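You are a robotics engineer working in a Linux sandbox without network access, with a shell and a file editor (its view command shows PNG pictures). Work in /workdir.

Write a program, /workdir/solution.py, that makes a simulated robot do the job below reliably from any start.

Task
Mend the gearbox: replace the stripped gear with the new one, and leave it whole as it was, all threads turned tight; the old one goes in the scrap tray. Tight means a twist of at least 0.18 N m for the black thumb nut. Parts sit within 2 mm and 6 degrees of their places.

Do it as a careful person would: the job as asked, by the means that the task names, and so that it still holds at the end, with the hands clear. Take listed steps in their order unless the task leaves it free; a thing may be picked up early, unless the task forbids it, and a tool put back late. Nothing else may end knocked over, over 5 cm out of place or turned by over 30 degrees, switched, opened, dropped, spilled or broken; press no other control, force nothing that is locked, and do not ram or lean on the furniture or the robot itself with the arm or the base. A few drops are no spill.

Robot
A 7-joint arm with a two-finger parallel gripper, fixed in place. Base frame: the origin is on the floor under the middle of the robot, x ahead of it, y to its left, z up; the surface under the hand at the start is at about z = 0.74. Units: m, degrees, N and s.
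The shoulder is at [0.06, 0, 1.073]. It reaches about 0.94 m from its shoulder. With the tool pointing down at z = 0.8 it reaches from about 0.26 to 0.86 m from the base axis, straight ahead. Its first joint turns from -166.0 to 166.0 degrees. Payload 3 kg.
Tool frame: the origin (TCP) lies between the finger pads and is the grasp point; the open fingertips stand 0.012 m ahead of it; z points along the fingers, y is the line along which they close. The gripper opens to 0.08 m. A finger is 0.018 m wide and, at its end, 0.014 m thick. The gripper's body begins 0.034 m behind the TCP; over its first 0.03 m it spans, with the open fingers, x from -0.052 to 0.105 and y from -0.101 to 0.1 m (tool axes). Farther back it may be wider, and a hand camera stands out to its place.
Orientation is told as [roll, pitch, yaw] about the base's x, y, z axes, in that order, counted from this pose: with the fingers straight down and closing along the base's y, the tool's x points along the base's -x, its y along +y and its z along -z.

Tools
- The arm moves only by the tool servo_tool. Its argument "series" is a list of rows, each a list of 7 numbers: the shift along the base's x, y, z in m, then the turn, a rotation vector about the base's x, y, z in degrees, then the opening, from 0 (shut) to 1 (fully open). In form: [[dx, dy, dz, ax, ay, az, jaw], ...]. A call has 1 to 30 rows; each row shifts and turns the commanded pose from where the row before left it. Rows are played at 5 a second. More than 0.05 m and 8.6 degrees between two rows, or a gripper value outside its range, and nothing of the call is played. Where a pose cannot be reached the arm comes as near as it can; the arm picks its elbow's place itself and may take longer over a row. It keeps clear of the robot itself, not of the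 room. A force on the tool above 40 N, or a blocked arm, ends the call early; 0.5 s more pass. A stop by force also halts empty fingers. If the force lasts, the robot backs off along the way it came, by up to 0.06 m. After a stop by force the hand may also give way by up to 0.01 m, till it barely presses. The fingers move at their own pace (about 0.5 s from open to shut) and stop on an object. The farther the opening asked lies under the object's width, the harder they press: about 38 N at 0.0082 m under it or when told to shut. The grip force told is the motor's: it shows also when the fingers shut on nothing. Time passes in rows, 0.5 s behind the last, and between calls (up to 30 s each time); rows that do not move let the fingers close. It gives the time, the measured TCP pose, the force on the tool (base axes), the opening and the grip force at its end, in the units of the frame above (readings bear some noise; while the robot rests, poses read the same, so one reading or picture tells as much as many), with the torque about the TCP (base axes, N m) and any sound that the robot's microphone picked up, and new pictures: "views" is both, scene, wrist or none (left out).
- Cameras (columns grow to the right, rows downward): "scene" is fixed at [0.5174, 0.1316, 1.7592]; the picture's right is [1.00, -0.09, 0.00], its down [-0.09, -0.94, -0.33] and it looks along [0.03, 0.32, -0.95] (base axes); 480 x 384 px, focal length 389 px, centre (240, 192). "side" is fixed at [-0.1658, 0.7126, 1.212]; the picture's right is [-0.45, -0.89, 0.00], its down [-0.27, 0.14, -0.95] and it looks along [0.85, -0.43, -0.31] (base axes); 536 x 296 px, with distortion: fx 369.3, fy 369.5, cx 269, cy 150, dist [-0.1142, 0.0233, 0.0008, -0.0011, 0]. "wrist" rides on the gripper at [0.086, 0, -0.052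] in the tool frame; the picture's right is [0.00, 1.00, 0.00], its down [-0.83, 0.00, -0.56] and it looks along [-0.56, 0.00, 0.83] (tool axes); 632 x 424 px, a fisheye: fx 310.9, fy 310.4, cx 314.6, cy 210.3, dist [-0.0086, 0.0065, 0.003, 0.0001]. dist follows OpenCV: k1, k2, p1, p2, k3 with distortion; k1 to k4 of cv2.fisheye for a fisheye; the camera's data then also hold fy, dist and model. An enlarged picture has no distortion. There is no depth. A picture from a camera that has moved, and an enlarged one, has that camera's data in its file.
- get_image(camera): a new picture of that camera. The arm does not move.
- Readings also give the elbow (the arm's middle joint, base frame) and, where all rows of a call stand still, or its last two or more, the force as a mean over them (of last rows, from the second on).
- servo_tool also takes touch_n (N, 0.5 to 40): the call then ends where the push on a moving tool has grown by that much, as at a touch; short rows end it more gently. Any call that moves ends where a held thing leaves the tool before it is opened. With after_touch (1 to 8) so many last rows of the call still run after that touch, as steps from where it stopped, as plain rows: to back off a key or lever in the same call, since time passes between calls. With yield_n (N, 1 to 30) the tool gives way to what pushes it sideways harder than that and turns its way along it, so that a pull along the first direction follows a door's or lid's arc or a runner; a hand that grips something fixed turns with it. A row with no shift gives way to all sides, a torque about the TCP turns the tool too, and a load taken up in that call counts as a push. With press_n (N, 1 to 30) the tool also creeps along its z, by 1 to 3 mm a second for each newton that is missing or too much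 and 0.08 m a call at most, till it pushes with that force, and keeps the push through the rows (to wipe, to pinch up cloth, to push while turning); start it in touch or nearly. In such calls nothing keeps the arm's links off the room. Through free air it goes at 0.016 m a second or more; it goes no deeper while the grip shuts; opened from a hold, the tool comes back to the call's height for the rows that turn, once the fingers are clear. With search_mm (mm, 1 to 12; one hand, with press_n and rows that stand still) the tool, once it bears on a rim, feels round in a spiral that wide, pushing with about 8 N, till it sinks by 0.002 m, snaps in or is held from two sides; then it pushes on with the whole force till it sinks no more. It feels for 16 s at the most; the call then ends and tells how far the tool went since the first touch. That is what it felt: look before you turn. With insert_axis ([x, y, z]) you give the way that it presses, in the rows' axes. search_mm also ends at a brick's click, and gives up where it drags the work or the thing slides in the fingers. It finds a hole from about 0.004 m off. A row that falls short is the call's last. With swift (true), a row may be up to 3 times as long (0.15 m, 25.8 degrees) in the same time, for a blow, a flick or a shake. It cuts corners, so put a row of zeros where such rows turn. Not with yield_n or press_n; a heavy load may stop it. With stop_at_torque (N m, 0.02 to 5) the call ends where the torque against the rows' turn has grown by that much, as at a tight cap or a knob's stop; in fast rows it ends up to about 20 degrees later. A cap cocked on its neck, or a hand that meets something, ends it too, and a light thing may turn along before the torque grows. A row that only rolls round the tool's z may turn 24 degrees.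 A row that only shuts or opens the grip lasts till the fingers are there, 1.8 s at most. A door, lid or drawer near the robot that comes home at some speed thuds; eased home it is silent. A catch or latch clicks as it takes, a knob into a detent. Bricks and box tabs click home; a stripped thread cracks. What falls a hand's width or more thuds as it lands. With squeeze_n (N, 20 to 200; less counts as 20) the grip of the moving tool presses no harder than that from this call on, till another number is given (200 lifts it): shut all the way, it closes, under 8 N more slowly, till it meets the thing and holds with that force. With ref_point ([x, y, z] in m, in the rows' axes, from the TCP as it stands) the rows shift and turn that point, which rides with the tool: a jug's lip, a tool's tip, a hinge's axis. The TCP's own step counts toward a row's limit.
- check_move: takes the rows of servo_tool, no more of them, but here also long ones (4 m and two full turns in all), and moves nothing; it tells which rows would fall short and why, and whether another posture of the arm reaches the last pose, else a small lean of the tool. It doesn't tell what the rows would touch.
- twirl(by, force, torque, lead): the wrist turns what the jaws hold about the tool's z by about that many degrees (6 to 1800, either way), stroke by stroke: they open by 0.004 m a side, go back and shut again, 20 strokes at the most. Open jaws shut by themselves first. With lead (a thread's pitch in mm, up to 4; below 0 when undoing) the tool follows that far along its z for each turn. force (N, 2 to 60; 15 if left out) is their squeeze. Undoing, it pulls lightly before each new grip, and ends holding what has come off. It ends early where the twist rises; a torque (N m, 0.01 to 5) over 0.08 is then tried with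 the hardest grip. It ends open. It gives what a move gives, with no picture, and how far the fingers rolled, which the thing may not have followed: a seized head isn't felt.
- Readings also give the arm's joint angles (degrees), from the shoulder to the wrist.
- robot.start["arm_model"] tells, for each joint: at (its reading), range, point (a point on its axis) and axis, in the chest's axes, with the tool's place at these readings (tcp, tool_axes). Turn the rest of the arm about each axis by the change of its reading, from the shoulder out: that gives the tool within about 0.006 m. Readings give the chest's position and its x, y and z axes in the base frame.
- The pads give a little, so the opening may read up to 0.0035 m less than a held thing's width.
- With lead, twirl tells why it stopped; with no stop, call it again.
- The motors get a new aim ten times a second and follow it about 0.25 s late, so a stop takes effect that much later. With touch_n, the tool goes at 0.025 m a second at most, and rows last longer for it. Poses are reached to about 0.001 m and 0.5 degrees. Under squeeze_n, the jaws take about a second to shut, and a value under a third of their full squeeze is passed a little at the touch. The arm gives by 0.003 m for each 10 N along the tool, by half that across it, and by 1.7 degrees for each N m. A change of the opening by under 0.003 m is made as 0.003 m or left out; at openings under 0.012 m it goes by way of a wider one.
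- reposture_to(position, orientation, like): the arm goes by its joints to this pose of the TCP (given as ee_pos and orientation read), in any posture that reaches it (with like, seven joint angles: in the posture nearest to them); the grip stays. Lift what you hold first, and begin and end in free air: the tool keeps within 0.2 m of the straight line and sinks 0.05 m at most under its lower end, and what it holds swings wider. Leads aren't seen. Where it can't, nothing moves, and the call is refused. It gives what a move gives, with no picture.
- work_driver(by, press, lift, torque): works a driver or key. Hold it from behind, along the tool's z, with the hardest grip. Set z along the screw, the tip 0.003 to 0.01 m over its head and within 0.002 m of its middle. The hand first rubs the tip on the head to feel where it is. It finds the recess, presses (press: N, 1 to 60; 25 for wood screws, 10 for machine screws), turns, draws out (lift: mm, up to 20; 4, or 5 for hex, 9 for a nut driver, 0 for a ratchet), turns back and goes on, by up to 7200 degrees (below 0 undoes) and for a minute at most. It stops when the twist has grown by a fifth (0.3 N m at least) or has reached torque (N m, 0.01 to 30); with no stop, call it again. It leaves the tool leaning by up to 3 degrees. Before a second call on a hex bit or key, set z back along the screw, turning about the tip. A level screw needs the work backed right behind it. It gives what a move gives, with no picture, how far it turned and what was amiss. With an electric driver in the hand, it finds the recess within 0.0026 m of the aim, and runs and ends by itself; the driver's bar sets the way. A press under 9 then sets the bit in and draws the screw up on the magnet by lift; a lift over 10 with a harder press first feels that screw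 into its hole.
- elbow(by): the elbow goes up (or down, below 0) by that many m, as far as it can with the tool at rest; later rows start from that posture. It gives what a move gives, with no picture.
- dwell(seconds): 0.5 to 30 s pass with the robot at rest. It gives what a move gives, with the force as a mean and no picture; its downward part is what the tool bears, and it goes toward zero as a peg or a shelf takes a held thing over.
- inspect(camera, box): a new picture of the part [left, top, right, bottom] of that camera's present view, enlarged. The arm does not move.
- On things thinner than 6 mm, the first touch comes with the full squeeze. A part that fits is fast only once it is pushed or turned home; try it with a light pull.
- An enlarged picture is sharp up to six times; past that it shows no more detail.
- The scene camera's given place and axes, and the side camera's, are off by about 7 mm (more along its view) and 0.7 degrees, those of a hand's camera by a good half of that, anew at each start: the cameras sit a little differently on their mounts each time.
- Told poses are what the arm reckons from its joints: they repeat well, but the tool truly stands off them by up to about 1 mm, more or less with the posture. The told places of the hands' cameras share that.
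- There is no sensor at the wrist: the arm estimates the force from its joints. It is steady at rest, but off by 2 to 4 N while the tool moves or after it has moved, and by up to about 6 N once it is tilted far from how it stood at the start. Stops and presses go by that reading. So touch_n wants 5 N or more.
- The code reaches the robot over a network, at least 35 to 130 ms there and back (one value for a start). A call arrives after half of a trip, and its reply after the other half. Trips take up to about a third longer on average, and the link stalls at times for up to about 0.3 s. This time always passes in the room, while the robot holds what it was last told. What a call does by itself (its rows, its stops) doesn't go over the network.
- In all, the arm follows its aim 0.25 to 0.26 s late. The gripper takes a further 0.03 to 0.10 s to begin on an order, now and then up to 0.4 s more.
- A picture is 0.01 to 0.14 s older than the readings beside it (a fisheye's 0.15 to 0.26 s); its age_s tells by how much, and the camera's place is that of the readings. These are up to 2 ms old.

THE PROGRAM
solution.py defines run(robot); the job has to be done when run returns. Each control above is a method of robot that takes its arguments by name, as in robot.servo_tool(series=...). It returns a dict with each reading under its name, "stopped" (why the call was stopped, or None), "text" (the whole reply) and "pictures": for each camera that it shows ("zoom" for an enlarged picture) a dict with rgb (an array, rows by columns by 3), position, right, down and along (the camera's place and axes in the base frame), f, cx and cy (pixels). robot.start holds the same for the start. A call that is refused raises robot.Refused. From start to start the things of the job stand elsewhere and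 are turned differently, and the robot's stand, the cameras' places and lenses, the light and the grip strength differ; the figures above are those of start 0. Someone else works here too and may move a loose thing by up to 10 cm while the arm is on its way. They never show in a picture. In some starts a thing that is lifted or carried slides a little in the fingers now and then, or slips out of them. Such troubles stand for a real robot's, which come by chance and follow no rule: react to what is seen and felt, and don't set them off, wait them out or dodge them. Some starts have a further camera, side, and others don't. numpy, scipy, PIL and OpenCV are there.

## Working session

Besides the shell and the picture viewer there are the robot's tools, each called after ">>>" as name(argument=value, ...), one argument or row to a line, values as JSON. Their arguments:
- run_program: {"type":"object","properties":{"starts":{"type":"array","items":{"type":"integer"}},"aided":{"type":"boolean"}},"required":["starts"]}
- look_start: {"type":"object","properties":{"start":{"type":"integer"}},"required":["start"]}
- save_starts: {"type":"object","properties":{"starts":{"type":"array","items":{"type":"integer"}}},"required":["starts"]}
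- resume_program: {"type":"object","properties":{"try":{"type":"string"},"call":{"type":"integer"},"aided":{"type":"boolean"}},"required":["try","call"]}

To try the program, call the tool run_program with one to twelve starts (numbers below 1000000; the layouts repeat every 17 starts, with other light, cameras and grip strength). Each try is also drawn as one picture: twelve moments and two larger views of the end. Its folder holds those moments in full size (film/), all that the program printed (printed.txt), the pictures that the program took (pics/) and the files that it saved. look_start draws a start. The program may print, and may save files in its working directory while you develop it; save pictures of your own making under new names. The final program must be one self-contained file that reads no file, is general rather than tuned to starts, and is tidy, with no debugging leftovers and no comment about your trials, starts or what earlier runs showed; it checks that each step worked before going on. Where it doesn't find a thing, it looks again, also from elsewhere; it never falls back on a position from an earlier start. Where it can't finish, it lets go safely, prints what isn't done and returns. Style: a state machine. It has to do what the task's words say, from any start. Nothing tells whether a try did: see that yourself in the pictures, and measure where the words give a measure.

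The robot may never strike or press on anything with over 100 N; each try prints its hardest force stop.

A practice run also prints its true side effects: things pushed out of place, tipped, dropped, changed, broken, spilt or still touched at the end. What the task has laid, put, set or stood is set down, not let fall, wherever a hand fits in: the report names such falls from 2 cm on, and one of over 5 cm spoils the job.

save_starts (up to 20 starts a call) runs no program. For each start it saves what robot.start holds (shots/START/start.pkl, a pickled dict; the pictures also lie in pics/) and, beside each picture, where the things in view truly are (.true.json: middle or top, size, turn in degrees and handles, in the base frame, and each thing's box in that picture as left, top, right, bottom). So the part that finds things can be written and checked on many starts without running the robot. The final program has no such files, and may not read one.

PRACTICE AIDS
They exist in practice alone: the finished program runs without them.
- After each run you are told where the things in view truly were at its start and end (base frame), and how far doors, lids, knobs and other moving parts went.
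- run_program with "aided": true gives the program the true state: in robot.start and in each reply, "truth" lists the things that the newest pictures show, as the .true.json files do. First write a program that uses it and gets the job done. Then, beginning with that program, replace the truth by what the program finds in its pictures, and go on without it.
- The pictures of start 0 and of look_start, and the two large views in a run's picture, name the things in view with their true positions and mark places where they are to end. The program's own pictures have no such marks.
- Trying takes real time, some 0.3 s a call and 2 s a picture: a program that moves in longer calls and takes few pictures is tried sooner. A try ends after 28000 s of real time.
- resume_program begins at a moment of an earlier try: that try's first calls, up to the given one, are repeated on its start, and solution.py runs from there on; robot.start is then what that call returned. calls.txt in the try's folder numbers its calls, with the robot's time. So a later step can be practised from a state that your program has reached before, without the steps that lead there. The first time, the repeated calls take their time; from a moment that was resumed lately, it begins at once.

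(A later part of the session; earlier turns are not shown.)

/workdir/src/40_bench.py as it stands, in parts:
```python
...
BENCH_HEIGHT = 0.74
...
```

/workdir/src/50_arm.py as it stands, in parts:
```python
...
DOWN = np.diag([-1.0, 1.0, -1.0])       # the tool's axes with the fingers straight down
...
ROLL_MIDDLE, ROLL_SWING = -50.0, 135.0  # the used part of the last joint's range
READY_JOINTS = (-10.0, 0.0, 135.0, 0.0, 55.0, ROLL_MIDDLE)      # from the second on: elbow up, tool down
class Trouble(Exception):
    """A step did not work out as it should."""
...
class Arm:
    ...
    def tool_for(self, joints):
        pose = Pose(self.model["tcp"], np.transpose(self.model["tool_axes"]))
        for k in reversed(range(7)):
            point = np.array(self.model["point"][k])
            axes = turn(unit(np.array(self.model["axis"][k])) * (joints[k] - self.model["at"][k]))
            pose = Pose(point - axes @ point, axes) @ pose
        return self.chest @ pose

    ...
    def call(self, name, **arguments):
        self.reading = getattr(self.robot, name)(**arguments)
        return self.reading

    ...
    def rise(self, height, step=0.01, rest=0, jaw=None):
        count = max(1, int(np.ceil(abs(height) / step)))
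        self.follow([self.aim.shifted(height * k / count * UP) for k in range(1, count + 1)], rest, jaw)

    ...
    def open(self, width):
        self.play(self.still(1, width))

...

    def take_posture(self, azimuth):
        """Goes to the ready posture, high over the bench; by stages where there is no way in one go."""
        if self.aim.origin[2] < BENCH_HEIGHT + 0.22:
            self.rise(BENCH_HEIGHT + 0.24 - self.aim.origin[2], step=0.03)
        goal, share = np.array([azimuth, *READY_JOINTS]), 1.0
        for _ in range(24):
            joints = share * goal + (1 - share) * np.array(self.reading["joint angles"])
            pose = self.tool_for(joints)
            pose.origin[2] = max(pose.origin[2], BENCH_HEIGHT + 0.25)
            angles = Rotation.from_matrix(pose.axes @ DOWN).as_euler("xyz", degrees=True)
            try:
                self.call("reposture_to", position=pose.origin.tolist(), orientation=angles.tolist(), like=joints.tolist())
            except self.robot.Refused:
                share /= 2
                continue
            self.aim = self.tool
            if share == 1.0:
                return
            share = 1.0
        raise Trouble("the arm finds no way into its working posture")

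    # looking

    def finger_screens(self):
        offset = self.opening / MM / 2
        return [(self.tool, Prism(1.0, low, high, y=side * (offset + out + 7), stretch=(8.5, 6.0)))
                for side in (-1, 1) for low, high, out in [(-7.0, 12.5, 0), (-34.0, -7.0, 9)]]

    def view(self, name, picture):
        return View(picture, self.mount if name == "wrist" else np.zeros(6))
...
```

```bash
cd /workdir && python3 - <<'E'
s=open('src/50_arm.py').read()
a=s.index('    def take_posture'); b=s.index('    # looking')
s=s[:a]+'''    def reposture(self, joints):
        """Goes to a posture by the joints; tells whether there was a way."""
        pose = self.tool_for(joints)
        angles = Rotation.from_matrix(pose.axes @ DOWN).as_euler("xyz", degrees=True)
        try:
            self.call("reposture_to", position=pose.origin.tolist(), orientation=angles.tolist(), like=list(joints))
        except self.robot.Refused:
            return False
        self.aim = self.tool
        return True

    def take_posture(self, azimuth):
        """Goes to the ready posture, high over the bench; an arm that lies round its stand's mast stretches up first."""
        if self.aim.origin[2] < BENCH_HEIGHT + 0.22:
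            self.rise(BENCH_HEIGHT + 0.24 - self.aim.origin[2], step=0.03)
        first, second, third, _, fifth, _, last = self.reading["joint angles"]
        detour = [(first, second, third, 85.0, fifth, 40.0, last), (first, -20.0, third, 35.0, fifth, 0.0, last),
                  (azimuth, -20.0, 0.0, 35.0, 0.0, 0.0, ROLL_MIDDLE), (azimuth, -15.0, 0.0, 85.0, 0.0, 30.0, ROLL_MIDDLE)]
        while not self.reposture((azimuth, *READY_JOINTS)):
            if not detour:
                raise Trouble("the arm finds no way into its working posture")
            self.reposture(detour.pop(0))

'''+s[b:]
open('src/50_arm.py','w').write(s)
E
cat src/10_view.py src/20_shapes.py src/30_fit.py src/40_bench.py; sed -i 's/^INJECT, MOST_DROPS, SEED = .*/INJECT, MOST_DROPS, SEED = 0.02, 3, 0/' src/90_dev.py; sh build.sh; cat st.py ev.sh
```

```text
# ---------------------------------------------------------------------------------- pictures

class View:
    """One picture with its camera; `mount` is how the camera truly sits against its told place."""

    def __init__(self, picture, mount=np.zeros(6)):
        self.lens = {key: picture.get(key) for key in ("f", "fy", "cx", "cy", "dist", "model")}
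        self.rgb = np.asarray(picture["rgb"])
        axes = np.column_stack([picture[key] for key in ("right", "down", "along")])
        self.told = Pose(picture["position"], Rotation.from_matrix(axes).as_matrix())
        self.camera = self.told.moved(mount)
        self.smoothed = {}

    def project(self, points, camera=None):
        x, y, z = np.moveaxis((camera or self.camera).local(points), -1, 0)
        lens, k = self.lens, self.lens["dist"]
        if lens["model"] == "fisheye":
            radius = np.hypot(x, y) + 1e-9
            angle = np.arctan2(radius, z)
            scale = angle * np.polyval([*k[::-1], 1.0], angle ** 2) / radius
        else:
            scale = 1.0 / np.maximum(z, 1e-4)
            if k is not None:
                square = np.minimum((x * x + y * y) * scale ** 2, 2.0)
                scale = scale * np.polyval([k[4], k[1], k[0], 1.0], square)
        return np.stack([lens["cx"] + lens["f"] * scale * x - 0.5,
                         lens["cy"] + (lens["fy"] or lens["f"]) * scale * y - 0.5], -1)

    def shows(self, pixels, margin=2.0):
        size = np.array(self.rgb.shape[1::-1])
        return np.all((pixels > margin) & (pixels < size - 1 - margin), -1)

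    def pixels_per_metre(self, point):
        return self.lens["f"] / np.linalg.norm(point - self.camera.origin)

    def shades(self, blur):
        """The smoothed logarithm of the colours, and the slope in it that is mere grain."""
        blur = round(blur, 1)
        if blur not in self.smoothed:
            shades = np.log(cv2.GaussianBlur(self.rgb.astype(np.float32), (0, 0), blur) + 12.0)
            grain = np.median(np.linalg.norm(np.diff(shades[::3], axis=1), axis=-1))
            self.smoothed[blur] = shades, 3.0 * float(grain) + 0.012 / blur
        return self.smoothed[blur]

    def edge_directions(self, blur):
        """Per pixel the direction across an edge, as a doubled angle; its length tells how clear it is."""
        fine = max(0.8, 0.6 * blur)
        shades, grain = self.shades(fine)
        gx, gy = (cv2.Sobel(shades, cv2.CV_32F, dx, 1 - dx) / 8 for dx in (1, 0))
        xx, xy, yy = (gx * gx).sum(-1), (gx * gy).sum(-1), (gy * gy).sum(-1)
        directions = np.dstack([xx - yy, 2 * xy]) / (xx + yy + grain ** 2)[..., None]
        return cv2.GaussianBlur(directions, (0, 0), 0.6 * blur)


def sample(image, pixels):
    """The image at a two-dimensional array of pixel places; zero outside."""
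    return cv2.remap(image, pixels.astype(np.float32), None, cv2.INTER_LINEAR)


# ---------------------------------------------------------------------------------- shapes

@dataclass(frozen=True)
class Prism:
    """An upright body in millimetres: a disc of this radius, drawn out by `stretch` each way."""
    radius: float
    low: float
    high: float
    x: float = 0.0
    y: float = 0.0
    stretch: tuple = (0.0, 0.0)

    def gap(self, points):
        """Level distance of points (in mm) from the outline; below zero inside."""
        beyond = np.abs(points[..., :2] - [self.x, self.y]) - self.stretch
        inside = np.minimum(beyond.max(-1), 0)
        return np.linalg.norm(np.maximum(beyond, 0), axis=-1) + inside - self.radius

    def hides(self, points, eye):
        """Whether the lines from points to the eye (all in mm) pass through the body."""
        rays = eye - points
        ends = (np.array([self.low + 0.1, self.high - 0.1]) - points[:, 2:]) / (rays[:, 2:] + 1e-9)
        first, last = np.clip(np.sort(ends, 1), 0, 1).T
        nearest = np.sum(([self.x, self.y] - points[:, :2]) * rays[:, :2], 1) / (np.sum(rays[:, :2] ** 2, 1) + 1e-9)
        parts = np.column_stack([np.clip(nearest, first, last), np.linspace(first, last, 5).T])
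        return (last > first) & np.any(self.gap(points[:, None] + parts[..., None] * rays[:, None]) < -0.1, 1)

    def rim(self, height, spacing):
        """Short segments round the outline at a height."""
        quarter = np.linspace(0, np.pi / 2, max(3, int(1.6 * self.radius / spacing)) + 1)
        corners = []
        for k, sign in enumerate([(1, 1), (-1, 1), (-1, -1), (1, -1)]):
            angle = quarter + k * np.pi / 2
            arc = self.radius * np.column_stack([np.cos(angle), np.sin(angle)])
            corners.append(arc + np.multiply(sign, self.stretch) + [self.x, self.y])
        return ring(np.concatenate(corners), height, spacing)

    def flanks(self, eye, spacing):
        """Short segments along the two lines where a round body ends as seen from the eye."""
        towards = eye[:2] - [self.x, self.y]
        if any(self.stretch) or np.linalg.norm(towards) < 1.2 * self.radius:
            return np.zeros((0, 2, 3))
        swing = np.degrees(np.arccos(self.radius / np.linalg.norm(towards)))
        feet = [self.radius * heading(bearing(towards) + s) + [self.x, self.y, 0] for s in (swing, -swing)]
        return np.concatenate([line(foot + self.low * UP, foot + self.high * UP, spacing) for foot in feet])


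def line(start, end, spacing):
    count = int(np.ceil(np.linalg.norm(end - start) / spacing - 1e-6))
    points = np.linspace(start, end, count + 1)
    return np.stack([points[:-1], points[1:]], 1)


def ring(corners, height, spacing):
    corners = np.column_stack([corners, np.full(len(corners), height)])
    return np.concatenate([line(a, b, spacing) for a, b in zip(corners, np.roll(corners, -1, 0))])


def toothed(count, wheel, face):
    """Segments round the teeth on one face of a wheel, and down their tips."""
    angles = (np.arange(count)[:, None] + [-0.36, -0.12, 0.12, 0.36]).ravel() * 2 * np.pi / count
    radii = wheel.radius + np.tile([0.0, 2.25, 2.25, 0.0], count)
    corners = radii[:, None] * np.column_stack([np.cos(angles), np.sin(angles)])
    tips = [line(np.append(tip, wheel.low), np.append(tip, wheel.high), 3.0) for tip in corners[radii > wheel.radius]]
    return np.concatenate([ring(corners, face, 5.0)] + tips)


class Shape:
    """The edges of a thing, in millimetres from the middle of its underside."""

    def __init__(self, bodies, holes=(), spacing=1.0, edgeless=()):
        self.bodies, self.solids, self.spacing = list(bodies), [*bodies, *edgeless], spacing
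        rims = [body.rim(z, spacing) for body in bodies for z in (body.low, body.high)]
        self.edges = np.concatenate(rims + [hole.rim(hole.high, spacing / 2) for hole in holes])
        self.height = max(body.high for body in self.solids) * MM
        self.smooth = self

    def edges_facing(self, eye):
        return np.concatenate([self.edges] + [body.flanks(eye, self.spacing) for body in self.bodies])

    def outline(self, pose, eye, screens=()):
        """The segments seen from the eye, in the thing's frame (m); screens are (pose, prism) in the way."""
        own_eye = pose.local(eye) / MM
        segments = self.edges_facing(own_eye)
        middles = segments.mean(1)
        hidden = np.any([body.hides(middles, own_eye) for body in self.solids], 0)
        for frame, body in screens:
            hidden |= body.hides(frame.local(pose(middles * MM)) / MM, frame.local(eye) / MM)
        return segments[~hidden] * MM


class Gear(Shape):
    """A hub on a toothed wheel; `hub` has the hub's edges alone, `smooth` takes the wheels for plain discs."""

    def __init__(self, hub, wheel, teeth, pinions=()):
        holes = [bore(hub.high + 0.1), bore(-0.1)]
        super().__init__([hub], holes, edgeless=[wheel, *pinions])
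        self.teeth, self.wheel = teeth, wheel
        self.faces = [toothed(teeth, wheel, face) for face in (wheel.low, wheel.high)]
        self.hub = Shape([hub], holes, edgeless=[wheel, *pinions])
        self.smooth = Shape([hub] + [replace(disc, radius=disc.radius + 1.4) for disc in (wheel, *pinions)], holes, 1.5)

    def edges_facing(self, eye):
        return np.concatenate([super().edges_facing(eye), self.faces[int(eye[2] > self.wheel.low)]])


def bore(height, x=0.0, radius=3.3):
    return Prism(radius, 0.0, height, x)


# Places along the gearbox's plate, from its middle.
STUDS = (-68.0, 68.0)
SHAFTS = PINION_SHAFT, DOUBLE_SHAFT, OUTPUT_SHAFT = -39.0, -5.0, 29.6

PLATE_BODY = Prism(12.0, 0.0, 8.0, stretch=(66.0, 5.0))
SHAFT_HOLES = [bore(8.0, x, 3.6) for x in SHAFTS]
PLATE = Shape([PLATE_BODY], SHAFT_HOLES + [bore(8.0, x, 3.6) for x in STUDS], spacing=2.0)
CLOSED_TOP = Shape([PLATE_BODY] + [Prism(12.6, 11.0, 22.0, x) for x in STUDS],
                   SHAFT_HOLES + [bore(22.0, x) for x in STUDS], spacing=2.0)
NUT = Shape([Prism(12.6, 3.0, 14.0), Prism(7.0, 0.0, 3.0)], [bore(14.0), bore(-0.1)])
SPACER = Shape([Prism(6.8, 0.0, 8.8)], [bore(z, radius=3.15) for z in (8.9, -0.1)], spacing=0.7)
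GEAR = Gear(Prism(7.9, 8.0, 19.9), Prism(23.75, 0.0, 8.0), 50)
DOUBLE = Gear(Prism(7.9, 15.0, 28.9), Prism(20.75, 9.0, 15.0), 44, [Prism(8.5, 0.0, 9.0)])
TRAY_BODY = Prism(6.0, 0.0, 22.0, stretch=(45.5, 40.5))
TRAY = Shape([], [TRAY_BODY], spacing=6.0, edgeless=[TRAY_BODY])
TRAY_FLOOR = replace(TRAY_BODY, high=4.0)
TRAY_WALLS = ([Prism(2.0, 0.0, 22.0, x=x, stretch=(0.0, 44.5)) for x in (-49.5, 49.5)]
              + [Prism(2.0, 0.0, 22.0, y=y, stretch=(49.5, 0.0)) for y in (-44.5, 44.5)])

# What stays on the gearbox all along, from the middle of its plate's underside.
SHAFT_TOP, STUD_TOP = 6.0, 18.0
BOARD, BASE = Prism(1.0, -50.0, -38.0, stretch=(105.0, 48.0)), Prism(8.0, -38.0, -30.0, stretch=(84.0, 24.0))
LIPS = [Prism(2.0, -30.0, -25.0, y=y, stretch=(70.0, 0.0)) for y in (-30.0, 30.0)]
UPRIGHTS = ([Prism(3.0, -30.0, SHAFT_TOP, x) for x in SHAFTS] + [Prism(3.0, 0.0, STUD_TOP, x) for x in STUDS]
            + [Prism(6.0, -30.0, 0.0, x) for x in STUDS]
            + [Prism(8.0, -30.0, -1.0, PINION_SHAFT), Prism(12.0, -22.0, -14.0, PINION_SHAFT)])
SUPERSTRUCTURE = [replace(BASE, high=-22.0), Prism(17.0, -22.0, 8.0, stretch=(64.0, 0.0)),
                  *(Prism(13.0, 8.0, 22.0, x) for x in STUDS)]

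# ---------------------------------------------------------------------------------- fitting shapes

def edge_headings(view, segments):
    """The directions across segments in a picture, as doubled angles."""
    along = unit(np.diff(view.project(segments), axis=1)[:, 0])
    return np.column_stack([along[:, 1] ** 2 - along[:, 0] ** 2, -2 * along[:, 0] * along[:, 1]])


def seek(view, shape, poses, shifts, coarseness, screens=()):
    """The best of these poses, each tried at all shifts (base axes)."""
    directions = view.edge_directions(max(1.0, coarseness * view.pixels_per_metre(poses[0].origin)))
    best = (-1.0, poses[0])
    for pose in poses:
        segments = pose(shape.outline(pose, view.camera.origin, screens))
        if len(segments) < 10:
            continue
        found = sample(directions, view.project(segments.mean(1) + shifts[:, None]))
        scores = np.einsum("snk,nk->s", found, edge_headings(view, segments)) / len(segments)
        k = int(np.argmax(scores))
        if scores[k] > best[0]:
            best = (float(scores[k]), pose.shifted(shifts[k]))
    return best[1]


def nearest_edges(view, ends, reach, blur):
    """For segments in pixels: their normals, how far along these an edge lies, and how clear it is."""
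    shades, grain = view.shades(blur)
    middles, span = ends.mean(1), ends[:, 1] - ends[:, 0]
    normals = unit(span)[:, ::-1] * [1, -1]
    step = max(0.5, blur / 2)
    offsets = steps(2.5 * reach + 2 * step, step)
    places = middles[:, None] + offsets[:, None] * normals[:, None]
    profile = np.mean([sample(shades, places + part * span[:, None]) for part in (-0.3, 0.0, 0.3)], 0)
    slope = np.linalg.norm(np.gradient(profile, step, axis=1), axis=-1)
    before, here, after = slope[:, :-2], slope[:, 1:-1], slope[:, 2:]
    clearness = here ** 2 / (here ** 2 + grain ** 2) * ((here >= before) & (here > after))
    merit = clearness * here ** 0.25 * np.exp(-0.5 * (offsets[1:-1] / reach) ** 2)
    rows, best = np.arange(len(ends)), merit.argmax(1)
    before, here, after = before[rows, best], here[rows, best], after[rows, best]
    fraction = np.clip((after - before) / (2 * (2 * here - before - after) + 1e-9), -0.5, 0.5)
    inside = view.shows(places[:, 0]) & view.shows(places[:, -1])
    return normals, offsets[best + 1] + fraction * step, clearness[rows, best] * inside, inside


@dataclass
class Fit:
    pose: Pose
    quality: float
    mount: np.ndarray = field(default_factory=lambda: np.zeros(6))


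def refine(views, shape, pose, spread, reaches, screens=(), mount=None, mount_spread=np.zeros(6)):
    """Draws the shape's edges onto those of the pictures.

    `spread` tells how far the pose may give in its own six freedoms, `reaches` how far from the
    outline an edge is looked for in each round. With `mount` the camera's seat is fitted as well.
    """
    spreads = np.concatenate([spread, mount_spread])
    free = np.flatnonzero(spreads)
    state = np.concatenate([np.zeros(6), np.zeros(6) if mount is None else mount])

    def camera(view, values):
        return view.camera if mount is None else view.told.moved(values[6:])

    def pixels(view, points, values):
        return view.project(pose.moved(values[:6])(points), camera(view, values))

    quality = 0.0
    for reach in reaches:
        slopes, misses, weights, agreeing = [], [], [], []
        for view in views:
            scale = view.pixels_per_metre(pose.origin)
            segments = shape.outline(pose.moved(state[:6]), camera(view, state).origin, screens)
            if len(segments) < 10:
                return Fit(pose, 0.0)
            width = max(1.0, reach * scale)
            normals, offsets, clearness, inside = nearest_edges(
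                view, pixels(view, segments, state), width, np.clip(0.15 * MM * scale, 0.8, 2.0))
            middles = segments.mean(1)
            now = pixels(view, middles, state)
            moves = [pixels(view, middles, state + 1e-3 * spreads * (np.arange(12) == k)) - now for k in free]
            slopes.append(1e3 * np.einsum("knd,nd->nk", moves, normals) / width)
            misses.append(offsets / width)
            weights.append(clearness)
            close = np.abs(offsets) < width
            agreeing.append((clearness * close)[inside])
        slopes, misses, weights = (np.concatenate(part) for part in (slopes, misses, weights))
        change = np.zeros(len(free))
        for _ in range(4):
            trust = weights / (1 + (2 * (misses - slopes @ change)) ** 2)
            change = np.linalg.solve((slopes.T * trust) @ slopes + np.eye(len(free)),
                                     slopes.T @ (trust * misses) - state[free] / spreads[free])
        state[free] += change * spreads[free]
        agreeing = np.concatenate(agreeing)
        quality = float(agreeing.sum() / max(len(agreeing), 0.5 * len(misses)))
    return Fit(pose.moved(state[:6]), quality, state[6:])


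def match(view, shape, poses, shifts, spread, screens=(), coarseness=0.7 * MM):
    """Finds a shape near the given poses: a coarse search, then its edges, then a gear's teeth."""
    reaches = np.array([1.2, 0.8, 0.5, 0.4, 0.4]) * coarseness
    if not isinstance(shape, Gear):
        return refine([view], shape, seek(view, shape, poses, shifts, coarseness, screens), spread, reaches, screens)
    fits = []
    for rough, blur in [(shape.smooth, 1.6 * MM), (shape.hub, 0.7 * MM), (shape.smooth, 0.9 * MM)]:
        hub = refine([view], shape.hub, seek(view, rough, poses, shifts, blur, screens), spread, reaches, screens)
        fits.append(match_teeth(view, shape, hub.pose, spread, screens))
        if fits[-1].quality > 0.78:
            break
    return max(fits, key=lambda fit: fit.quality)


def match_teeth(view, gear, pose, spread, screens):
    """A hub tells its distance and tilt only roughly; the teeth round it tell them well."""
    top, (ahead, across, _) = Pose([0, 0, gear.height]), pose.axes.T
    if spread[2]:
        nudges = np.multiply.outer(steps(0.011, 0.5 * MM), unit(pose(top.origin) - view.camera.origin))
    else:
        nudges = grid(ahead, steps(1.5 * MM, 0.3 * MM), across, steps(1.5 * MM, 0.3 * MM))
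    poses = [pose @ top @ Pose(axes=turn([0, tilt, 0]) @ turn([0, 0, spin])) @ top.inverse()
             for tilt in steps(1.5 * spread[4], 1.5) for spin in np.arange(7) * 360.0 / 7 / gear.teeth]
    pose = seek(view, gear, poses, nudges, 0.3 * MM, screens)
    return refine([view], gear, pose, [*spread[:5], 3.0], np.array([0.6, 0.4, 0.3, 0.3]) * MM, screens)


def fit_top(view, guess, reach):
    """The closed gearbox's top near a guess, whichever way round it stands."""
    step = max(1.5 * MM, reach / 14)
    fits = [match(view, CLOSED_TOP, [guess.moved([0, 0, 0, 0, 0, half + a]) for a in steps(8, 2)],
                  level_shifts(reach, step), [0.01, 0.01, 0.01, 1, 1, 2], coarseness=step) for half in (0, 180)]
    return max(fits, key=lambda fit: fit.quality)


class Volume:
    """What several views show along the lines through a block of space, for trying a shape all over it."""

    def __init__(self, views, masks, low, high, cell):
        self.views, self.low, self.cell = views, low, cell
        size = np.ceil((high - low) / cell).astype(int)[::-1] + 1
        self.points = low + cell * np.moveaxis(np.indices(size)[::-1], 0, -1)
        self.edges, self.colour = [], np.zeros(size, np.float32)
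        for view, mask in zip(views, masks):
            pixels = view.project(self.points).reshape(-1, size[2], 2)
            directions = view.edge_directions(max(1.0, cell * view.pixels_per_metre((low + high) / 2)))
            self.edges.append([sample(directions[..., k].copy(), pixels).reshape(size) for k in (0, 1)])
            self.colour += sample(mask, pixels).reshape(size) / len(views)

    def windows(self, points, counts):
        for corner in np.round((points - self.low) / self.cell).astype(int):
            yield tuple(slice(first, first + count) for first, count in zip(corner[::-1], counts[::-1]))

    def best_shift(self, shape, core, pose, first, last):
        """The shift between two corners at which the shape's edges and its core's colour fit best, and how well."""
        counts = ((last - first) / self.cell).astype(int)
        score = 0.25 * np.mean([self.colour[window] for window in self.windows(pose(core) + first, counts)], 0)
        for view, (cosine, sine) in zip(self.views, self.edges):
            segments = pose(shape.outline(pose, view.camera.origin))[::int(np.ceil(self.cell / MM / shape.spacing))]
            weights = edge_headings(view, segments) / len(segments) / len(self.views)
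            for window, (a, b) in zip(self.windows(segments.mean(1) + first, counts), weights.tolist()):
                score += a * cosine[window] + b * sine[window]
        index = np.unravel_index(np.argmax(score), score.shape)
        return first + self.cell * np.array(index[::-1]), float(score[index])

# ---------------------------------------------------------------------------------- the bench from above

BENCH_HEIGHT = 0.74
PLATE_SEAT = 0.050                      # the plate's underside over the bench


def tints_of(colours):
    """Redness, yellowness and brightness."""
    red, green, blue = np.moveaxis(np.log(np.asarray(colours, np.float32) + 8.0), -1, 0)
    return np.dstack([red - green, green - blue, green])


def red_bars(view, shoulder):
    """Level poses of what may be the gearbox's red plate in a wide picture, with their misfits."""
    cell, height = 0.003, BENCH_HEIGHT + PLATE_SEAT + 0.008
    axis = steps(0.95, cell)
    points = (grid(NORTH, axis, EAST, axis) + [*shoulder[:2], height]).reshape(len(axis), len(axis), 3)
    pixels = view.project(points)
    seen = view.shows(pixels) & (view.camera.local(points)[..., 2] > 0.1)
    if seen.sum() < 100:
        return []
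    redness = tints_of(sample(view.rgb, pixels))[..., 0]
    redness -= np.median(redness[seen])
    bars = []
    for level in (0.45, 0.65, 0.85):
        labels, count = ndimage.label(ndimage.binary_closing(seen & (redness > level)))
        for k in np.flatnonzero(np.bincount(labels.ravel(), minlength=count + 1)[1:] > 150):
            spots = points[labels == k + 1][:, :2]
            middle, sides, angle = cv2.minAreaRect(spots.astype(np.float32))
            misfit = abs(max(sides) - 0.135) / 0.035 + abs(min(sides) - 0.036) / 0.02
            if misfit < 1.8:
                yaw = angle + (0.0 if sides[0] > sides[1] else 90.0)
                bars.append((misfit, Pose.level([*middle, height - 0.008], yaw)))
    return bars


class Chart:
    """The bench round the gearbox from above: redness, yellowness and brightness against bare wood."""

    CELL = 0.002
    AXIS = steps(0.44, CELL)

    def __init__(self, frame):
        self.frame = frame
        size = len(self.AXIS)
        self.points = frame(grid(NORTH, self.AXIS, EAST, self.AXIS)).reshape(size, size, 3)
        self.tints = np.zeros((size, size, 3), np.float32)
        self.seen = np.zeros((size, size), bool)
        self.eyes = self.points + 9.0 * UP
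        self.wood = np.zeros(3)

    def add(self, view):
        """Enters a wrist picture."""
        pixels, rays = view.project(self.points), view.camera.local(self.points)
        shown = view.shows(pixels) & (unit(rays)[..., 2] > 0.45) & (rays[..., 1] < 0.2 * rays[..., 2])
        tints = tints_of(cv2.GaussianBlur(sample(cv2.GaussianBlur(view.rgb, (0, 0), 0.8), pixels), (0, 0), 0.7))
        x, y, _ = np.moveaxis(self.points - view.camera.origin, -1, 0)
        self.wood = np.median(tints[shown & (np.hypot(x, y) < 0.35)], 0)
        tints -= self.wood
        terms = np.dstack([np.ones_like(x), x, y, x * x, x * y, y * y])
        for slack in (1.0, 0.7, 0.6):
            bare = shown & np.all(np.abs(tints) < slack * np.array([0.08, 0.1, 0.4]), -1)
            tints -= terms @ np.linalg.lstsq(terms[bare][::5], tints[bare][::5], rcond=None)[0]
        nearer = shown & (np.linalg.norm(rays, axis=-1) < np.linalg.norm(self.points - self.eyes, axis=-1))
        self.tints[nearer], self.eyes[nearer] = tints[nearer], view.camera.origin
        self.seen |= nearer

    def mask(self, view, colour):
        """Where another picture of the same camera shows a colour."""
        tints = tints_of(cv2.GaussianBlur(view.rgb, (0, 0), 2.0)) - self.wood
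        return colour(*np.moveaxis(tints, -1, 0)).astype(np.float32)

    def raised(self, height):
        """For each cell, the point at this height over the bench that the camera saw in its place."""
        rays = self.eyes - self.points
        return self.points + rays * (height / rays[..., 2:])

    def covered(self, pose, body, margin):
        """The cells that a body hides."""
        hidden = np.zeros_like(self.seen)
        for height in np.linspace(body.low, body.high, 3) * MM + pose.origin[2] - self.frame.origin[2]:
            hidden |= body.gap(pose.local(self.raised(height)) / MM) < margin / MM
        return hidden

    def patches(self, colour, height, ignored):
        """Patches of a colour as (level pose on the bench, length, width), taking them to be this high."""
        mask = ndimage.binary_closing(colour(*np.moveaxis(self.tints, -1, 0)) & self.seen & ~ignored)
        labels, count = ndimage.label(ndimage.binary_opening(ndimage.binary_fill_holes(mask), iterations=2))
        raised, found = self.raised(height), []
        for k in range(1, count + 1):
            middle, sides, angle = cv2.minAreaRect(raised[labels == k][:, :2].astype(np.float32))
            yaw = angle + (0.0 if sides[0] > sides[1] else 90.0)
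            found.append((Pose.level([*middle, self.frame.origin[2]], yaw), max(sides), min(sides)))
        return found

    def clutter(self, known):
        """Heights for all that is neither bare bench nor among the known cells.

        Small things count as low; the leaflet and the walls, which are wide and pale, rise steeply.
        """
        red, yellow, bright = np.moveaxis(ndimage.median_filter(self.tints, (3, 3, 1)), -1, 0)
        pale = ndimage.binary_opening((yellow < -0.1) & (bright > -0.6) & ~known, iterations=2)
        odd = (np.abs(red) > 0.1) | (np.abs(yellow) > 0.13) | (bright < -0.7)
        odd = ndimage.binary_opening(odd & ~known, np.ones((2, 2))) | pale
        labels, _ = ndimage.label(ndimage.binary_closing(odd, iterations=2))
        wide = np.flatnonzero(np.bincount(labels[pale], minlength=1) * self.CELL ** 2 > 0.004)
        tall = np.isin(labels, wide[wide > 0])
        depth = ndimage.distance_transform_edt(tall | ~self.seen) * self.CELL
        return np.where(tall, np.minimum(0.005 + 2.0 * depth, 0.28), 0.045 * odd).astype(np.float32)


class Terrain:
    """How high things stand on the bench, for keeping the hand clear of them."""

    MARGINS = (0.002, 0.008, 0.016)

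    def __init__(self, chart, clutter, bodies):
        self.frame = chart.frame
        self.heights = clutter.copy()
        for pose, body in bodies:
            top = pose.origin[2] + body.high * MM - self.frame.origin[2]
            inside = body.gap(pose.local(chart.points) / MM) < 0
            self.heights[inside] = np.maximum(self.heights[inside], top)
        self.room = ndimage.distance_transform_edt(chart.seen & (self.heights == 0)) * Chart.CELL
        self.widened = [cv2.dilate(self.heights, cv2.getStructuringElement(
            cv2.MORPH_ELLIPSE, (2 * round(margin / Chart.CELL) + 1,) * 2)) for margin in self.MARGINS]

    def cells(self, points):
        local = self.frame.local(points)
        index = np.clip(np.round((local[..., :2] - Chart.AXIS[0]) / Chart.CELL), 0, len(Chart.AXIS) - 1).astype(int)
        return (index[..., 1], index[..., 0]), local[..., 2]

    def crowding(self, points):
        """A cost that grows as points come near things, and steeply as they run into them or the bench."""
        cells, height = self.cells(points)
        depths = [np.max((tops[cells] + margin - height) * (tops[cells] > 0))
                  for tops, margin in zip(self.widened, self.MARGINS)]
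        depths[0] = max(depths[0], 1.0 * MM - height.min())
        return float(np.clip(depths, 0, [1.0, 0.01, 0.01]) @ [4000.0, 600.0, 150.0])

    def tops_near(self, points):
        return self.widened[-1][self.cells(points)[0]]

    def lift_needed(self, points, least):
        """How much higher points have to be to pass over things, and at `least` so high over the bench."""
        return float(np.max(np.maximum(self.tops_near(points) + 0.008, least) + self.frame.origin[2] - points[:, 2]))

    def room_at(self, points):
        return self.room[self.cells(points)[0]]

import sys,glob,re
import numpy as np
def nums(s): return [float(x) for x in re.findall(r'-?\d+\.?\d*(?:e-?\d+)?',s)]
for run in sys.argv[1:]:
  for d in sorted(glob.glob('/workdir/runs/%03d_start*'%int(run)),key=lambda d:int(d.split('start')[1])):
    L=open(d+'/log.txt').read().split('\n'); out=[]; t=0; pick=None; q=[]; gaps=[]; held=0; pos=None; dist=0; tot=0
    for l in L:
        m=re.match(r'\d+ \w+ \{.*?\} ([\d.]+) \[(.*?)\]',l)
        if m:
            t=float(m[1]); p=np.array(nums(m[2]))
            if pick is not None and pos is not None: dist+=np.linalg.norm(p-pos)
            pos=p
            if 'left the tool' in l and pick is not None:
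                out.append('SLIP %s +%.0fs %.2fm z%.3f%s'%(pick[1],t-pick[0],dist,p[2],' thud' if 'thud' in l else '')); held+=t-pick[0]; tot+=dist; pick=None
            if 'passed its limit' in l: out.append('FORCE@%d'%int(l.split()[0]))
            if 'out of reach' in l and ' servo ' in l: out.append('short@%d'%int(l.split()[0]))
            if 'crack' in l: out.append('CRACK')
        if '# PICK' in l: pick=(t,l.split('PICK ')[1][:9]); dist=0
        if '# DROP' in l and pick: held+=t-pick[0]; tot+=dist; pick=None
        m=re.match(r'   # (hand|look) ([a-z ]+) \[(.*?)\] (.*)',l)
        if m:
            dv=np.array(nums(m[3])); qq=max(nums(m[4].split(']')[-1]) or [0]); q.append((qq,m[1][0]+':'+m[2][:8]))
            if m[1]=='hand' and np.linalg.norm(dv)>2.5: out.append('slide %s %s'%(m[2][:9],np.round(dv,1)))
            if m[1]=='look' and np.linalg.norm(dv)>6.5: out.append('off %s %s'%(m[2][:9],np.round(dv,0)))
        if '# fit gap' in l: gaps.append(round(nums(l)[0],1))
        if 'SETBACK' in l and 'left the tool' not in l:
            s='!'+l.split('SETBACK ')[1][:50]
            if s not in out: out.append(s)
    print(d.split('start')[1],'t%.0f held %.0fs %.1fm'%(t,held,tot),'minq',' '.join('%.2f %s'%x for x in sorted(q)[:2]),'gaps',gaps,'|','; '.join(out))
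#!/bin/sh
# ev.sh run start pattern before after
grep -n -B${4:-3} -A${5:-3} -E "$3" runs/$1_start$2/log.txt | cut -c1-${W:-230}
```

>>> run_program(
  starts=[174,177,1,2,5,8],
  aided=true,
)

```text
start 174: the program ran to its end; ended at 1629 s after 471 calls; force stops 15, the hardest at 58 N; side effects: gear nut on the floor; picture: runs/021_start174/film.png
truly, at the start (base frame, m): new gear middle [0.228, 0.612, 0.75], turned 149.0 degrees; double gear middle [0.158, 0.74, 0.774], turned 0.0 degrees; input pinion middle [0.124, 0.74, 0.774], turned 0.0 degrees; gearbox top plate middle [0.163, 0.74, 0.794], turned 0.0 degrees; black thumb nut middle [0.095, 0.74, 0.805], turned 0.0 degrees; black thumb nut middle [0.231, 0.74, 0.805], turned 0.0 degrees; stripped gear middle [0.192, 0.74, 0.77], turned 0.0 degrees; scrap tray top [0.347, 0.81, 0.744], turned 0.0 degrees; long side board middle [-0.148, 0.635, 0.761], turned 0.0 degrees; long side board middle [-0.148, 0.679, 0.761], turned 0.0 degrees
truly, at the end (base frame, m): new gear middle [0.228, 0.612, 0.75], turned 149.0 degrees; shaft collar middle [0.192, 0.74, 0.784], turned 2.0 degrees; double gear middle [0.158, 0.74, 0.774], turned 0.0 degrees; input pinion middle [0.124, 0.74, 0.774], turned 0.0 degrees; gearbox top plate middle [0.178, 0.698, 0.784], turned 39.0 degrees; black thumb nut middle [0.001, 0.641, 0.747], turned 113.0 degrees; black thumb nut middle [0.347, 0.1, 0.013], turned 167.0 degrees; stripped gear middle [0.192, 0.74, 0.77], turned 1.0 degrees; scrap tray top [0.347, 0.81, 0.744], turned 0.0 degrees
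the measured one
Setback in pick_up: the fingers met something over the right thumb nut
Setback in pick_up: the arm was stopped in row 5: the force on the tool passed its limit at 53 N (the readings are from after the stop); the commanded pose is now the measured one
Setback in pick_up: the arm was stopped in row 5: the force on the tool passed its limit at 50 N (the readings are from after the stop); the commanded pose is now the measured one
Setback in pick_up: the arm was stopped in row 5: the force on the tool passed its limit at 42 N (the readings are from after the stop); the commanded pose is now the measured one
Setback in pick_up: the arm was stopped in row 4: the force on the tool passed its limit at 52 N (the readings are from after the stop); the commanded pose is now the measured one
Setback in pick_up: the fingers met something over the right thumb nut
Setback in pick_up: the arm was stopped in row 5: the force on the tool passed its limit at 55 N (the readings are from after the stop); the commanded pose is now the measured one
Setback in pick_up: the arm was stopped in row 5: the force on the tool passed its limit at 55 N (the readings are from after the stop); the commanded pose is now the measured one
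Setback in pick_up: the arm was stopped in row 5: the force on the tool passed its limit at 47 N (the readings are from after the stop); the commanded pose is now the measured one
Setback in pick_up: the arm was stopped in row 5: the force on the tool passed its limit at 41 N (the readings are from after the stop); the commanded pose is now the measured one
Setback in pick_up: the arm was stopped in row 4: the force on the tool passed its limit at 53 N (the readings are from after the stop); the commanded pose is now the measured one
Setback in pick_up: the fingers met something over the right thumb nut
Setback in pick_up: the arm was stopped in row 4: the force on the tool passed its limit at 53 N (the readings are from after the stop); the commanded pose is now the measured one
Not done: the gearbox is not mended.
  The right thumb nut is not found; it is still to be fitted.
  The top plate is on the gearbox; it is still to be fitted.
  The double gear is on the gearbox; it is still to be fitted.
  The spacer is on the gearbox; it is still to be fitted.
  The stripped gear is on the gearbox; it is still to be scrapped.
  The new gear is on the bench; it is still to be fitted.
  The left thumb nut is on the bench; it is still to be fitted.

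start 177: the program ran to its end; ended at 1343 s after 476 calls; force stops 0; side effects: none; picture: runs/021_start177/film.png
truly, at the start (base frame, m): new gear middle [0.194, 0.573, 0.75], turned -95.0 degrees; double gear middle [0.058, 0.69, 0.774], turned 0.0 degrees; input pinion middle [0.024, 0.69, 0.774], turned 0.0 degrees; gearbox top plate middle [0.063, 0.69, 0.794], turned 0.0 degrees; black thumb nut middle [-0.005, 0.69, 0.805], turned 0.0 degrees; black thumb nut middle [0.131, 0.69, 0.805], turned 0.0 degrees; stripped gear middle [0.092, 0.69, 0.77], turned 0.0 degrees; scrap tray top [0.247, 0.76, 0.744], turned 0.0 degrees; long side board middle [-0.248, 0.585, 0.761], turned 0.0 degrees; long side board middle [-0.248, 0.629, 0.761], turned 0.0 degrees
truly, at the end (base frame, m): new gear middle [0.092, 0.69, 0.77], turned -106.0 degrees; shaft collar middle [0.201, 0.56, 0.744], turned 180.0 degrees; double gear middle [0.054, 0.47, 0.754], turned 6.0 degrees; input pinion middle [0.024, 0.69, 0.774], turned 0.0 degrees; gearbox top plate middle [0.043, 0.55, 0.744], turned 0.0 degrees; black thumb nut middle [-0.097, 0.589, 0.747], turned 145.0 degrees; black thumb nut middle [0.212, 0.656, 0.747], turned -96.0 degrees; stripped gear middle [0.248, 0.754, 0.754], turned 66.0 degrees; scrap tray top [0.248, 0.76, 0.744], turned 0.0 degrees; scrap tray middle [0.248, 0.76, 0.751], turned 0.0 degrees; gearbox leaflet middle [0.125, 0.935, 0.873], turned 4.0 degrees
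Setback in park: the arm was stopped in row 1: the held thing left the tool (injected)
Setback in fit: the arm was stopped in row 1: the held thing left the tool (injected)
Setback in fit: the arm was stopped in row 1: the held thing left the tool (injected)
Setback in pick_up: the fingers met something over the spacer
Setback in pick_up: the fingers met something over the spacer
Setback in pick_up: the fingers met something over the spacer
Setback in pick_up: the fingers met something over the spacer
Setback in pick_up: the fingers met something over the spacer
Setback in pick_up: the fingers met something over the spacer
Setback in pick_up: the fingers met something over the spacer
Setback in pick_up: the fingers met something over the spacer
Setback in pick_up: the fingers met something over the spacer
Setback in pick_up: the fingers met something over the spacer
Setback in pick_up: the fingers met something over the spacer
Setback in search: the arm fell short of its aim
Setback in search: the arm fell short of its aim
Setback in recover: the arm fell short of its aim
Setback in recover: the arm fell short of its aim
Setback in recover: the arm fell short of its aim
Setback in recover: the arm fell short of its aim
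Setback in recover: the arm fell short of its aim
Setback in withdraw: the arm fell short of its aim
Not done: the gearbox is not mended.
  The spacer is not found; it is still to be fitted.
  The double gear is on the bench; it is still to be fitted.
  The top plate is on the bench; it is still to be fitted.
  The right thumb nut is on the bench; it is still to be fitted.
  The left thumb nut is on the bench; it is still to be fitted.

start 1: the program ran to its end; ended at 817 s after 350 calls; force stops 0; side effects: none; picture: runs/021_start1/film.png
truly, at the start (base frame, m): new gear middle [0.556, 0.389, 0.75], turned -100.0 degrees; double gear middle [0.67, 0.447, 0.774], turned -45.0 degrees; input pinion middle [0.646, 0.471, 0.774], turned -45.0 degrees; gearbox top plate middle [0.674, 0.444, 0.794], turned -45.0 degrees; black thumb nut middle [0.625, 0.492, 0.805], turned -45.0 degrees; black thumb nut middle [0.722, 0.396, 0.805], turned -45.0 degrees; stripped gear middle [0.695, 0.422, 0.77], turned -45.0 degrees; scrap tray top [0.854, 0.362, 0.744], turned -45.0 degrees; long side board middle [0.38, 0.589, 0.761], turned -45.0 degrees; long side board middle [0.411, 0.62, 0.761], turned -45.0 degrees
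truly, at the end (base frame, m): new gear middle [0.695, 0.423, 0.77], turned -68.0 degrees; double gear middle [0.67, 0.447, 0.774], turned -45.0 degrees; input pinion middle [0.646, 0.471, 0.774], turned -45.0 degrees; gearbox top plate middle [0.674, 0.444, 0.794], turned -45.0 degrees; black thumb nut middle [0.625, 0.492, 0.805], turned 119.0 degrees; black thumb nut middle [0.722, 0.396, 0.805], turned 105.0 degrees; stripped gear middle [0.85, 0.361, 0.754], turned -135.0 degrees; scrap tray top [0.854, 0.362, 0.744], turned -45.0 degrees; long side board middle [0.38, 0.589, 0.761], turned -45.0 degrees; long side board middle [0.411, 0.62, 0.761], turned -45.0 degrees; mudguard middle [0.447, 0.663, 0.756], turned -45.0 degrees
Setback in fetch: the arm was stopped in row 1: the held thing left the tool (injected)
Setback in fit: the arm was stopped in row 1: the held thing left the tool (injected)
The gearbox is mended: the new gear is in, both nuts are tight, the old gear is in the tray.

start 2: the program ran to its end; ended at 1078 s after 437 calls; force stops 0; side effects: none; picture: runs/021_start2/film.png
truly, at the start (base frame, m): new gear middle [0.165, 0.524, 0.75], turned 72.0 degrees; double gear middle [0.108, 0.64, 0.774], turned 0.0 degrees; input pinion middle [0.074, 0.64, 0.774], turned 0.0 degrees; gearbox top plate middle [0.113, 0.64, 0.794], turned 0.0 degrees; black thumb nut middle [0.045, 0.64, 0.805], turned 0.0 degrees; black thumb nut middle [0.181, 0.64, 0.805], turned 0.0 degrees; stripped gear middle [0.143, 0.64, 0.77], turned 0.0 degrees; scrap tray top [0.298, 0.71, 0.744], turned 0.0 degrees
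truly, at the end (base frame, m): new gear middle [0.143, 0.64, 0.77], turned 108.0 degrees; double gear middle [0.108, 0.64, 0.774], turned 36.0 degrees; input pinion middle [0.074, 0.64, 0.774], turned 0.0 degrees; gearbox top plate middle [0.113, 0.64, 0.794], turned 0.0 degrees; black thumb nut middle [0.045, 0.64, 0.805], turned 122.0 degrees; black thumb nut middle [0.181, 0.64, 0.805], turned 160.0 degrees; stripped gear middle [0.298, 0.708, 0.754], turned 129.0 degrees; scrap tray top [0.298, 0.711, 0.744], turned 0.0 degrees; long side board middle [-0.197, 0.535, 0.761], turned 0.0 degrees; long side board middle [-0.197, 0.579, 0.761], turned 0.0 degrees; mudguard middle [-0.202, 0.635, 0.756], turned 0.0 degrees; mudguard middle [-0.202, 0.693, 0.756], turned 0.0 degrees; canopy hoop middle [-0.071, 0.795, 0.763], turned 0.0 degrees
Setback in park: the arm was stopped in row 1: the held thing left the tool (injected)
Setback in take_off: the arm was stopped in row 1: the held thing left the tool (injected)
Setback in park: the arm was stopped in row 1: the held thing left the tool (injected)
Setback in scrap: the arm was stopped in row 8: the held thing left the tool; the commanded pose is now the measured one
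The gearbox is mended: the new gear is in, both nuts are tight, the old gear is in the tray.

start 5: the program ran to its end; ended at 934 s after 402 calls; force stops 0; side effects: none; picture: runs/021_start5/film.png
truly, at the start (base frame, m): new gear middle [0.475, 0.542, 0.75], turned -13.0 degrees; double gear middle [0.599, 0.447, 0.774], turned -45.0 degrees; input pinion middle [0.575, 0.471, 0.774], turned -45.0 degrees; gearbox top plate middle [0.603, 0.444, 0.794], turned -45.0 degrees; black thumb nut middle [0.555, 0.492, 0.805], turned -45.0 degrees; black thumb nut middle [0.651, 0.396, 0.805], turned -45.0 degrees; stripped gear middle [0.624, 0.422, 0.77], turned -45.0 degrees; scrap tray top [0.769, 0.27, 0.744], turned -9.0 degrees; long side board middle [0.309, 0.589, 0.761], turned -45.0 degrees; long side board middle [0.34, 0.62, 0.761], turned -45.0 degrees; mudguard middle [0.377, 0.663, 0.756], turned -45.0 degrees
truly, at the end (base frame, m): new gear middle [0.624, 0.423, 0.77], turned 4.0 degrees; double gear middle [0.599, 0.447, 0.774], turned -177.0 degrees; input pinion middle [0.575, 0.471, 0.774], turned -45.0 degrees; gearbox top plate middle [0.603, 0.444, 0.794], turned -45.0 degrees; black thumb nut middle [0.555, 0.492, 0.805], turned 96.0 degrees; black thumb nut middle [0.651, 0.396, 0.805], turned 120.0 degrees; stripped gear middle [0.765, 0.267, 0.754], turned -64.0 degrees; scrap tray top [0.769, 0.27, 0.744], turned -9.0 degrees; long side board middle [0.309, 0.589, 0.761], turned -45.0 degrees; long side board middle [0.34, 0.62, 0.761], turned -45.0 degrees; mudguard middle [0.377, 0.663, 0.756], turned -45.0 degrees
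Setback in take_off: the arm was stopped in row 1: the held thing left the tool (injected)
Setback in park: the arm was stopped in row 1: the held thing left the tool (injected)
Setback in fetch: the arm was stopped in row 1: the held thing left the tool (injected)
The gearbox is mended: the new gear is in, both nuts are tight, the old gear is in the tray.

start 8: the program ran to its end; ended at 962 s after 390 calls; force stops 0; side effects: none; picture: runs/021_start8/film.png
truly, at the start (base frame, m): new gear middle [0.651, 0.14, 0.75], turned -170.0 degrees; double gear middle [0.64, -0.007, 0.774], turned -90.0 degrees; input pinion middle [0.64, 0.027, 0.774], turned -90.0 degrees; gearbox top plate middle [0.64, -0.012, 0.794], turned -90.0 degrees; black thumb nut middle [0.64, 0.056, 0.805], turned -90.0 degrees; black thumb nut middle [0.64, -0.08, 0.805], turned -90.0 degrees; stripped gear middle [0.64, -0.042, 0.77], turned -90.0 degrees; scrap tray top [0.625, -0.22, 0.744], turned 33.0 degrees; long side board middle [0.535, 0.298, 0.761], turned -90.0 degrees
truly, at the end (base frame, m): new gear middle [0.64, -0.042, 0.77], turned -143.0 degrees; double gear middle [0.64, -0.007, 0.774], turned -90.0 degrees; input pinion middle [0.64, 0.027, 0.774], turned -90.0 degrees; gearbox top plate middle [0.64, -0.012, 0.794], turned -90.0 degrees; black thumb nut middle [0.64, 0.056, 0.805], turned 71.0 degrees; black thumb nut middle [0.64, -0.08, 0.805], turned -145.0 degrees; stripped gear middle [0.622, -0.218, 0.754], turned -31.0 degrees; scrap tray top [0.625, -0.22, 0.744], turned 33.0 degrees; long side board middle [0.535, 0.298, 0.761], turned -90.0 degrees; long side board middle [0.579, 0.298, 0.761], turned -90.0 degrees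; mudguard middle [0.635, 0.303, 0.756], turned -90.0 degrees; canopy hoop middle [0.795, 0.172, 0.763], turned -90.0 degrees; scrap tray middle [0.625, -0.22, 0.751], turned 33.0 degrees; mudguard middle [0.693, 0.303, 0.756], turned -90.0 degrees; canopy hoop middle [0.795, 0.216, 0.763], turned -90.0 degrees; gearbox leaflet middle [0.883, -0.131, 0.873], turned -101.0 degrees
Setback in park: the arm was stopped in row 1: the held thing left the tool (injected)
Setback in park: the arm was stopped in row 1: the held thing left the tool (injected)
Setback in park: the arm was stopped in row 1: the held thing left the tool (injected)
The gearbox is mended: the new gear is in, both nuts are tight, the old gear is in the tray.
```

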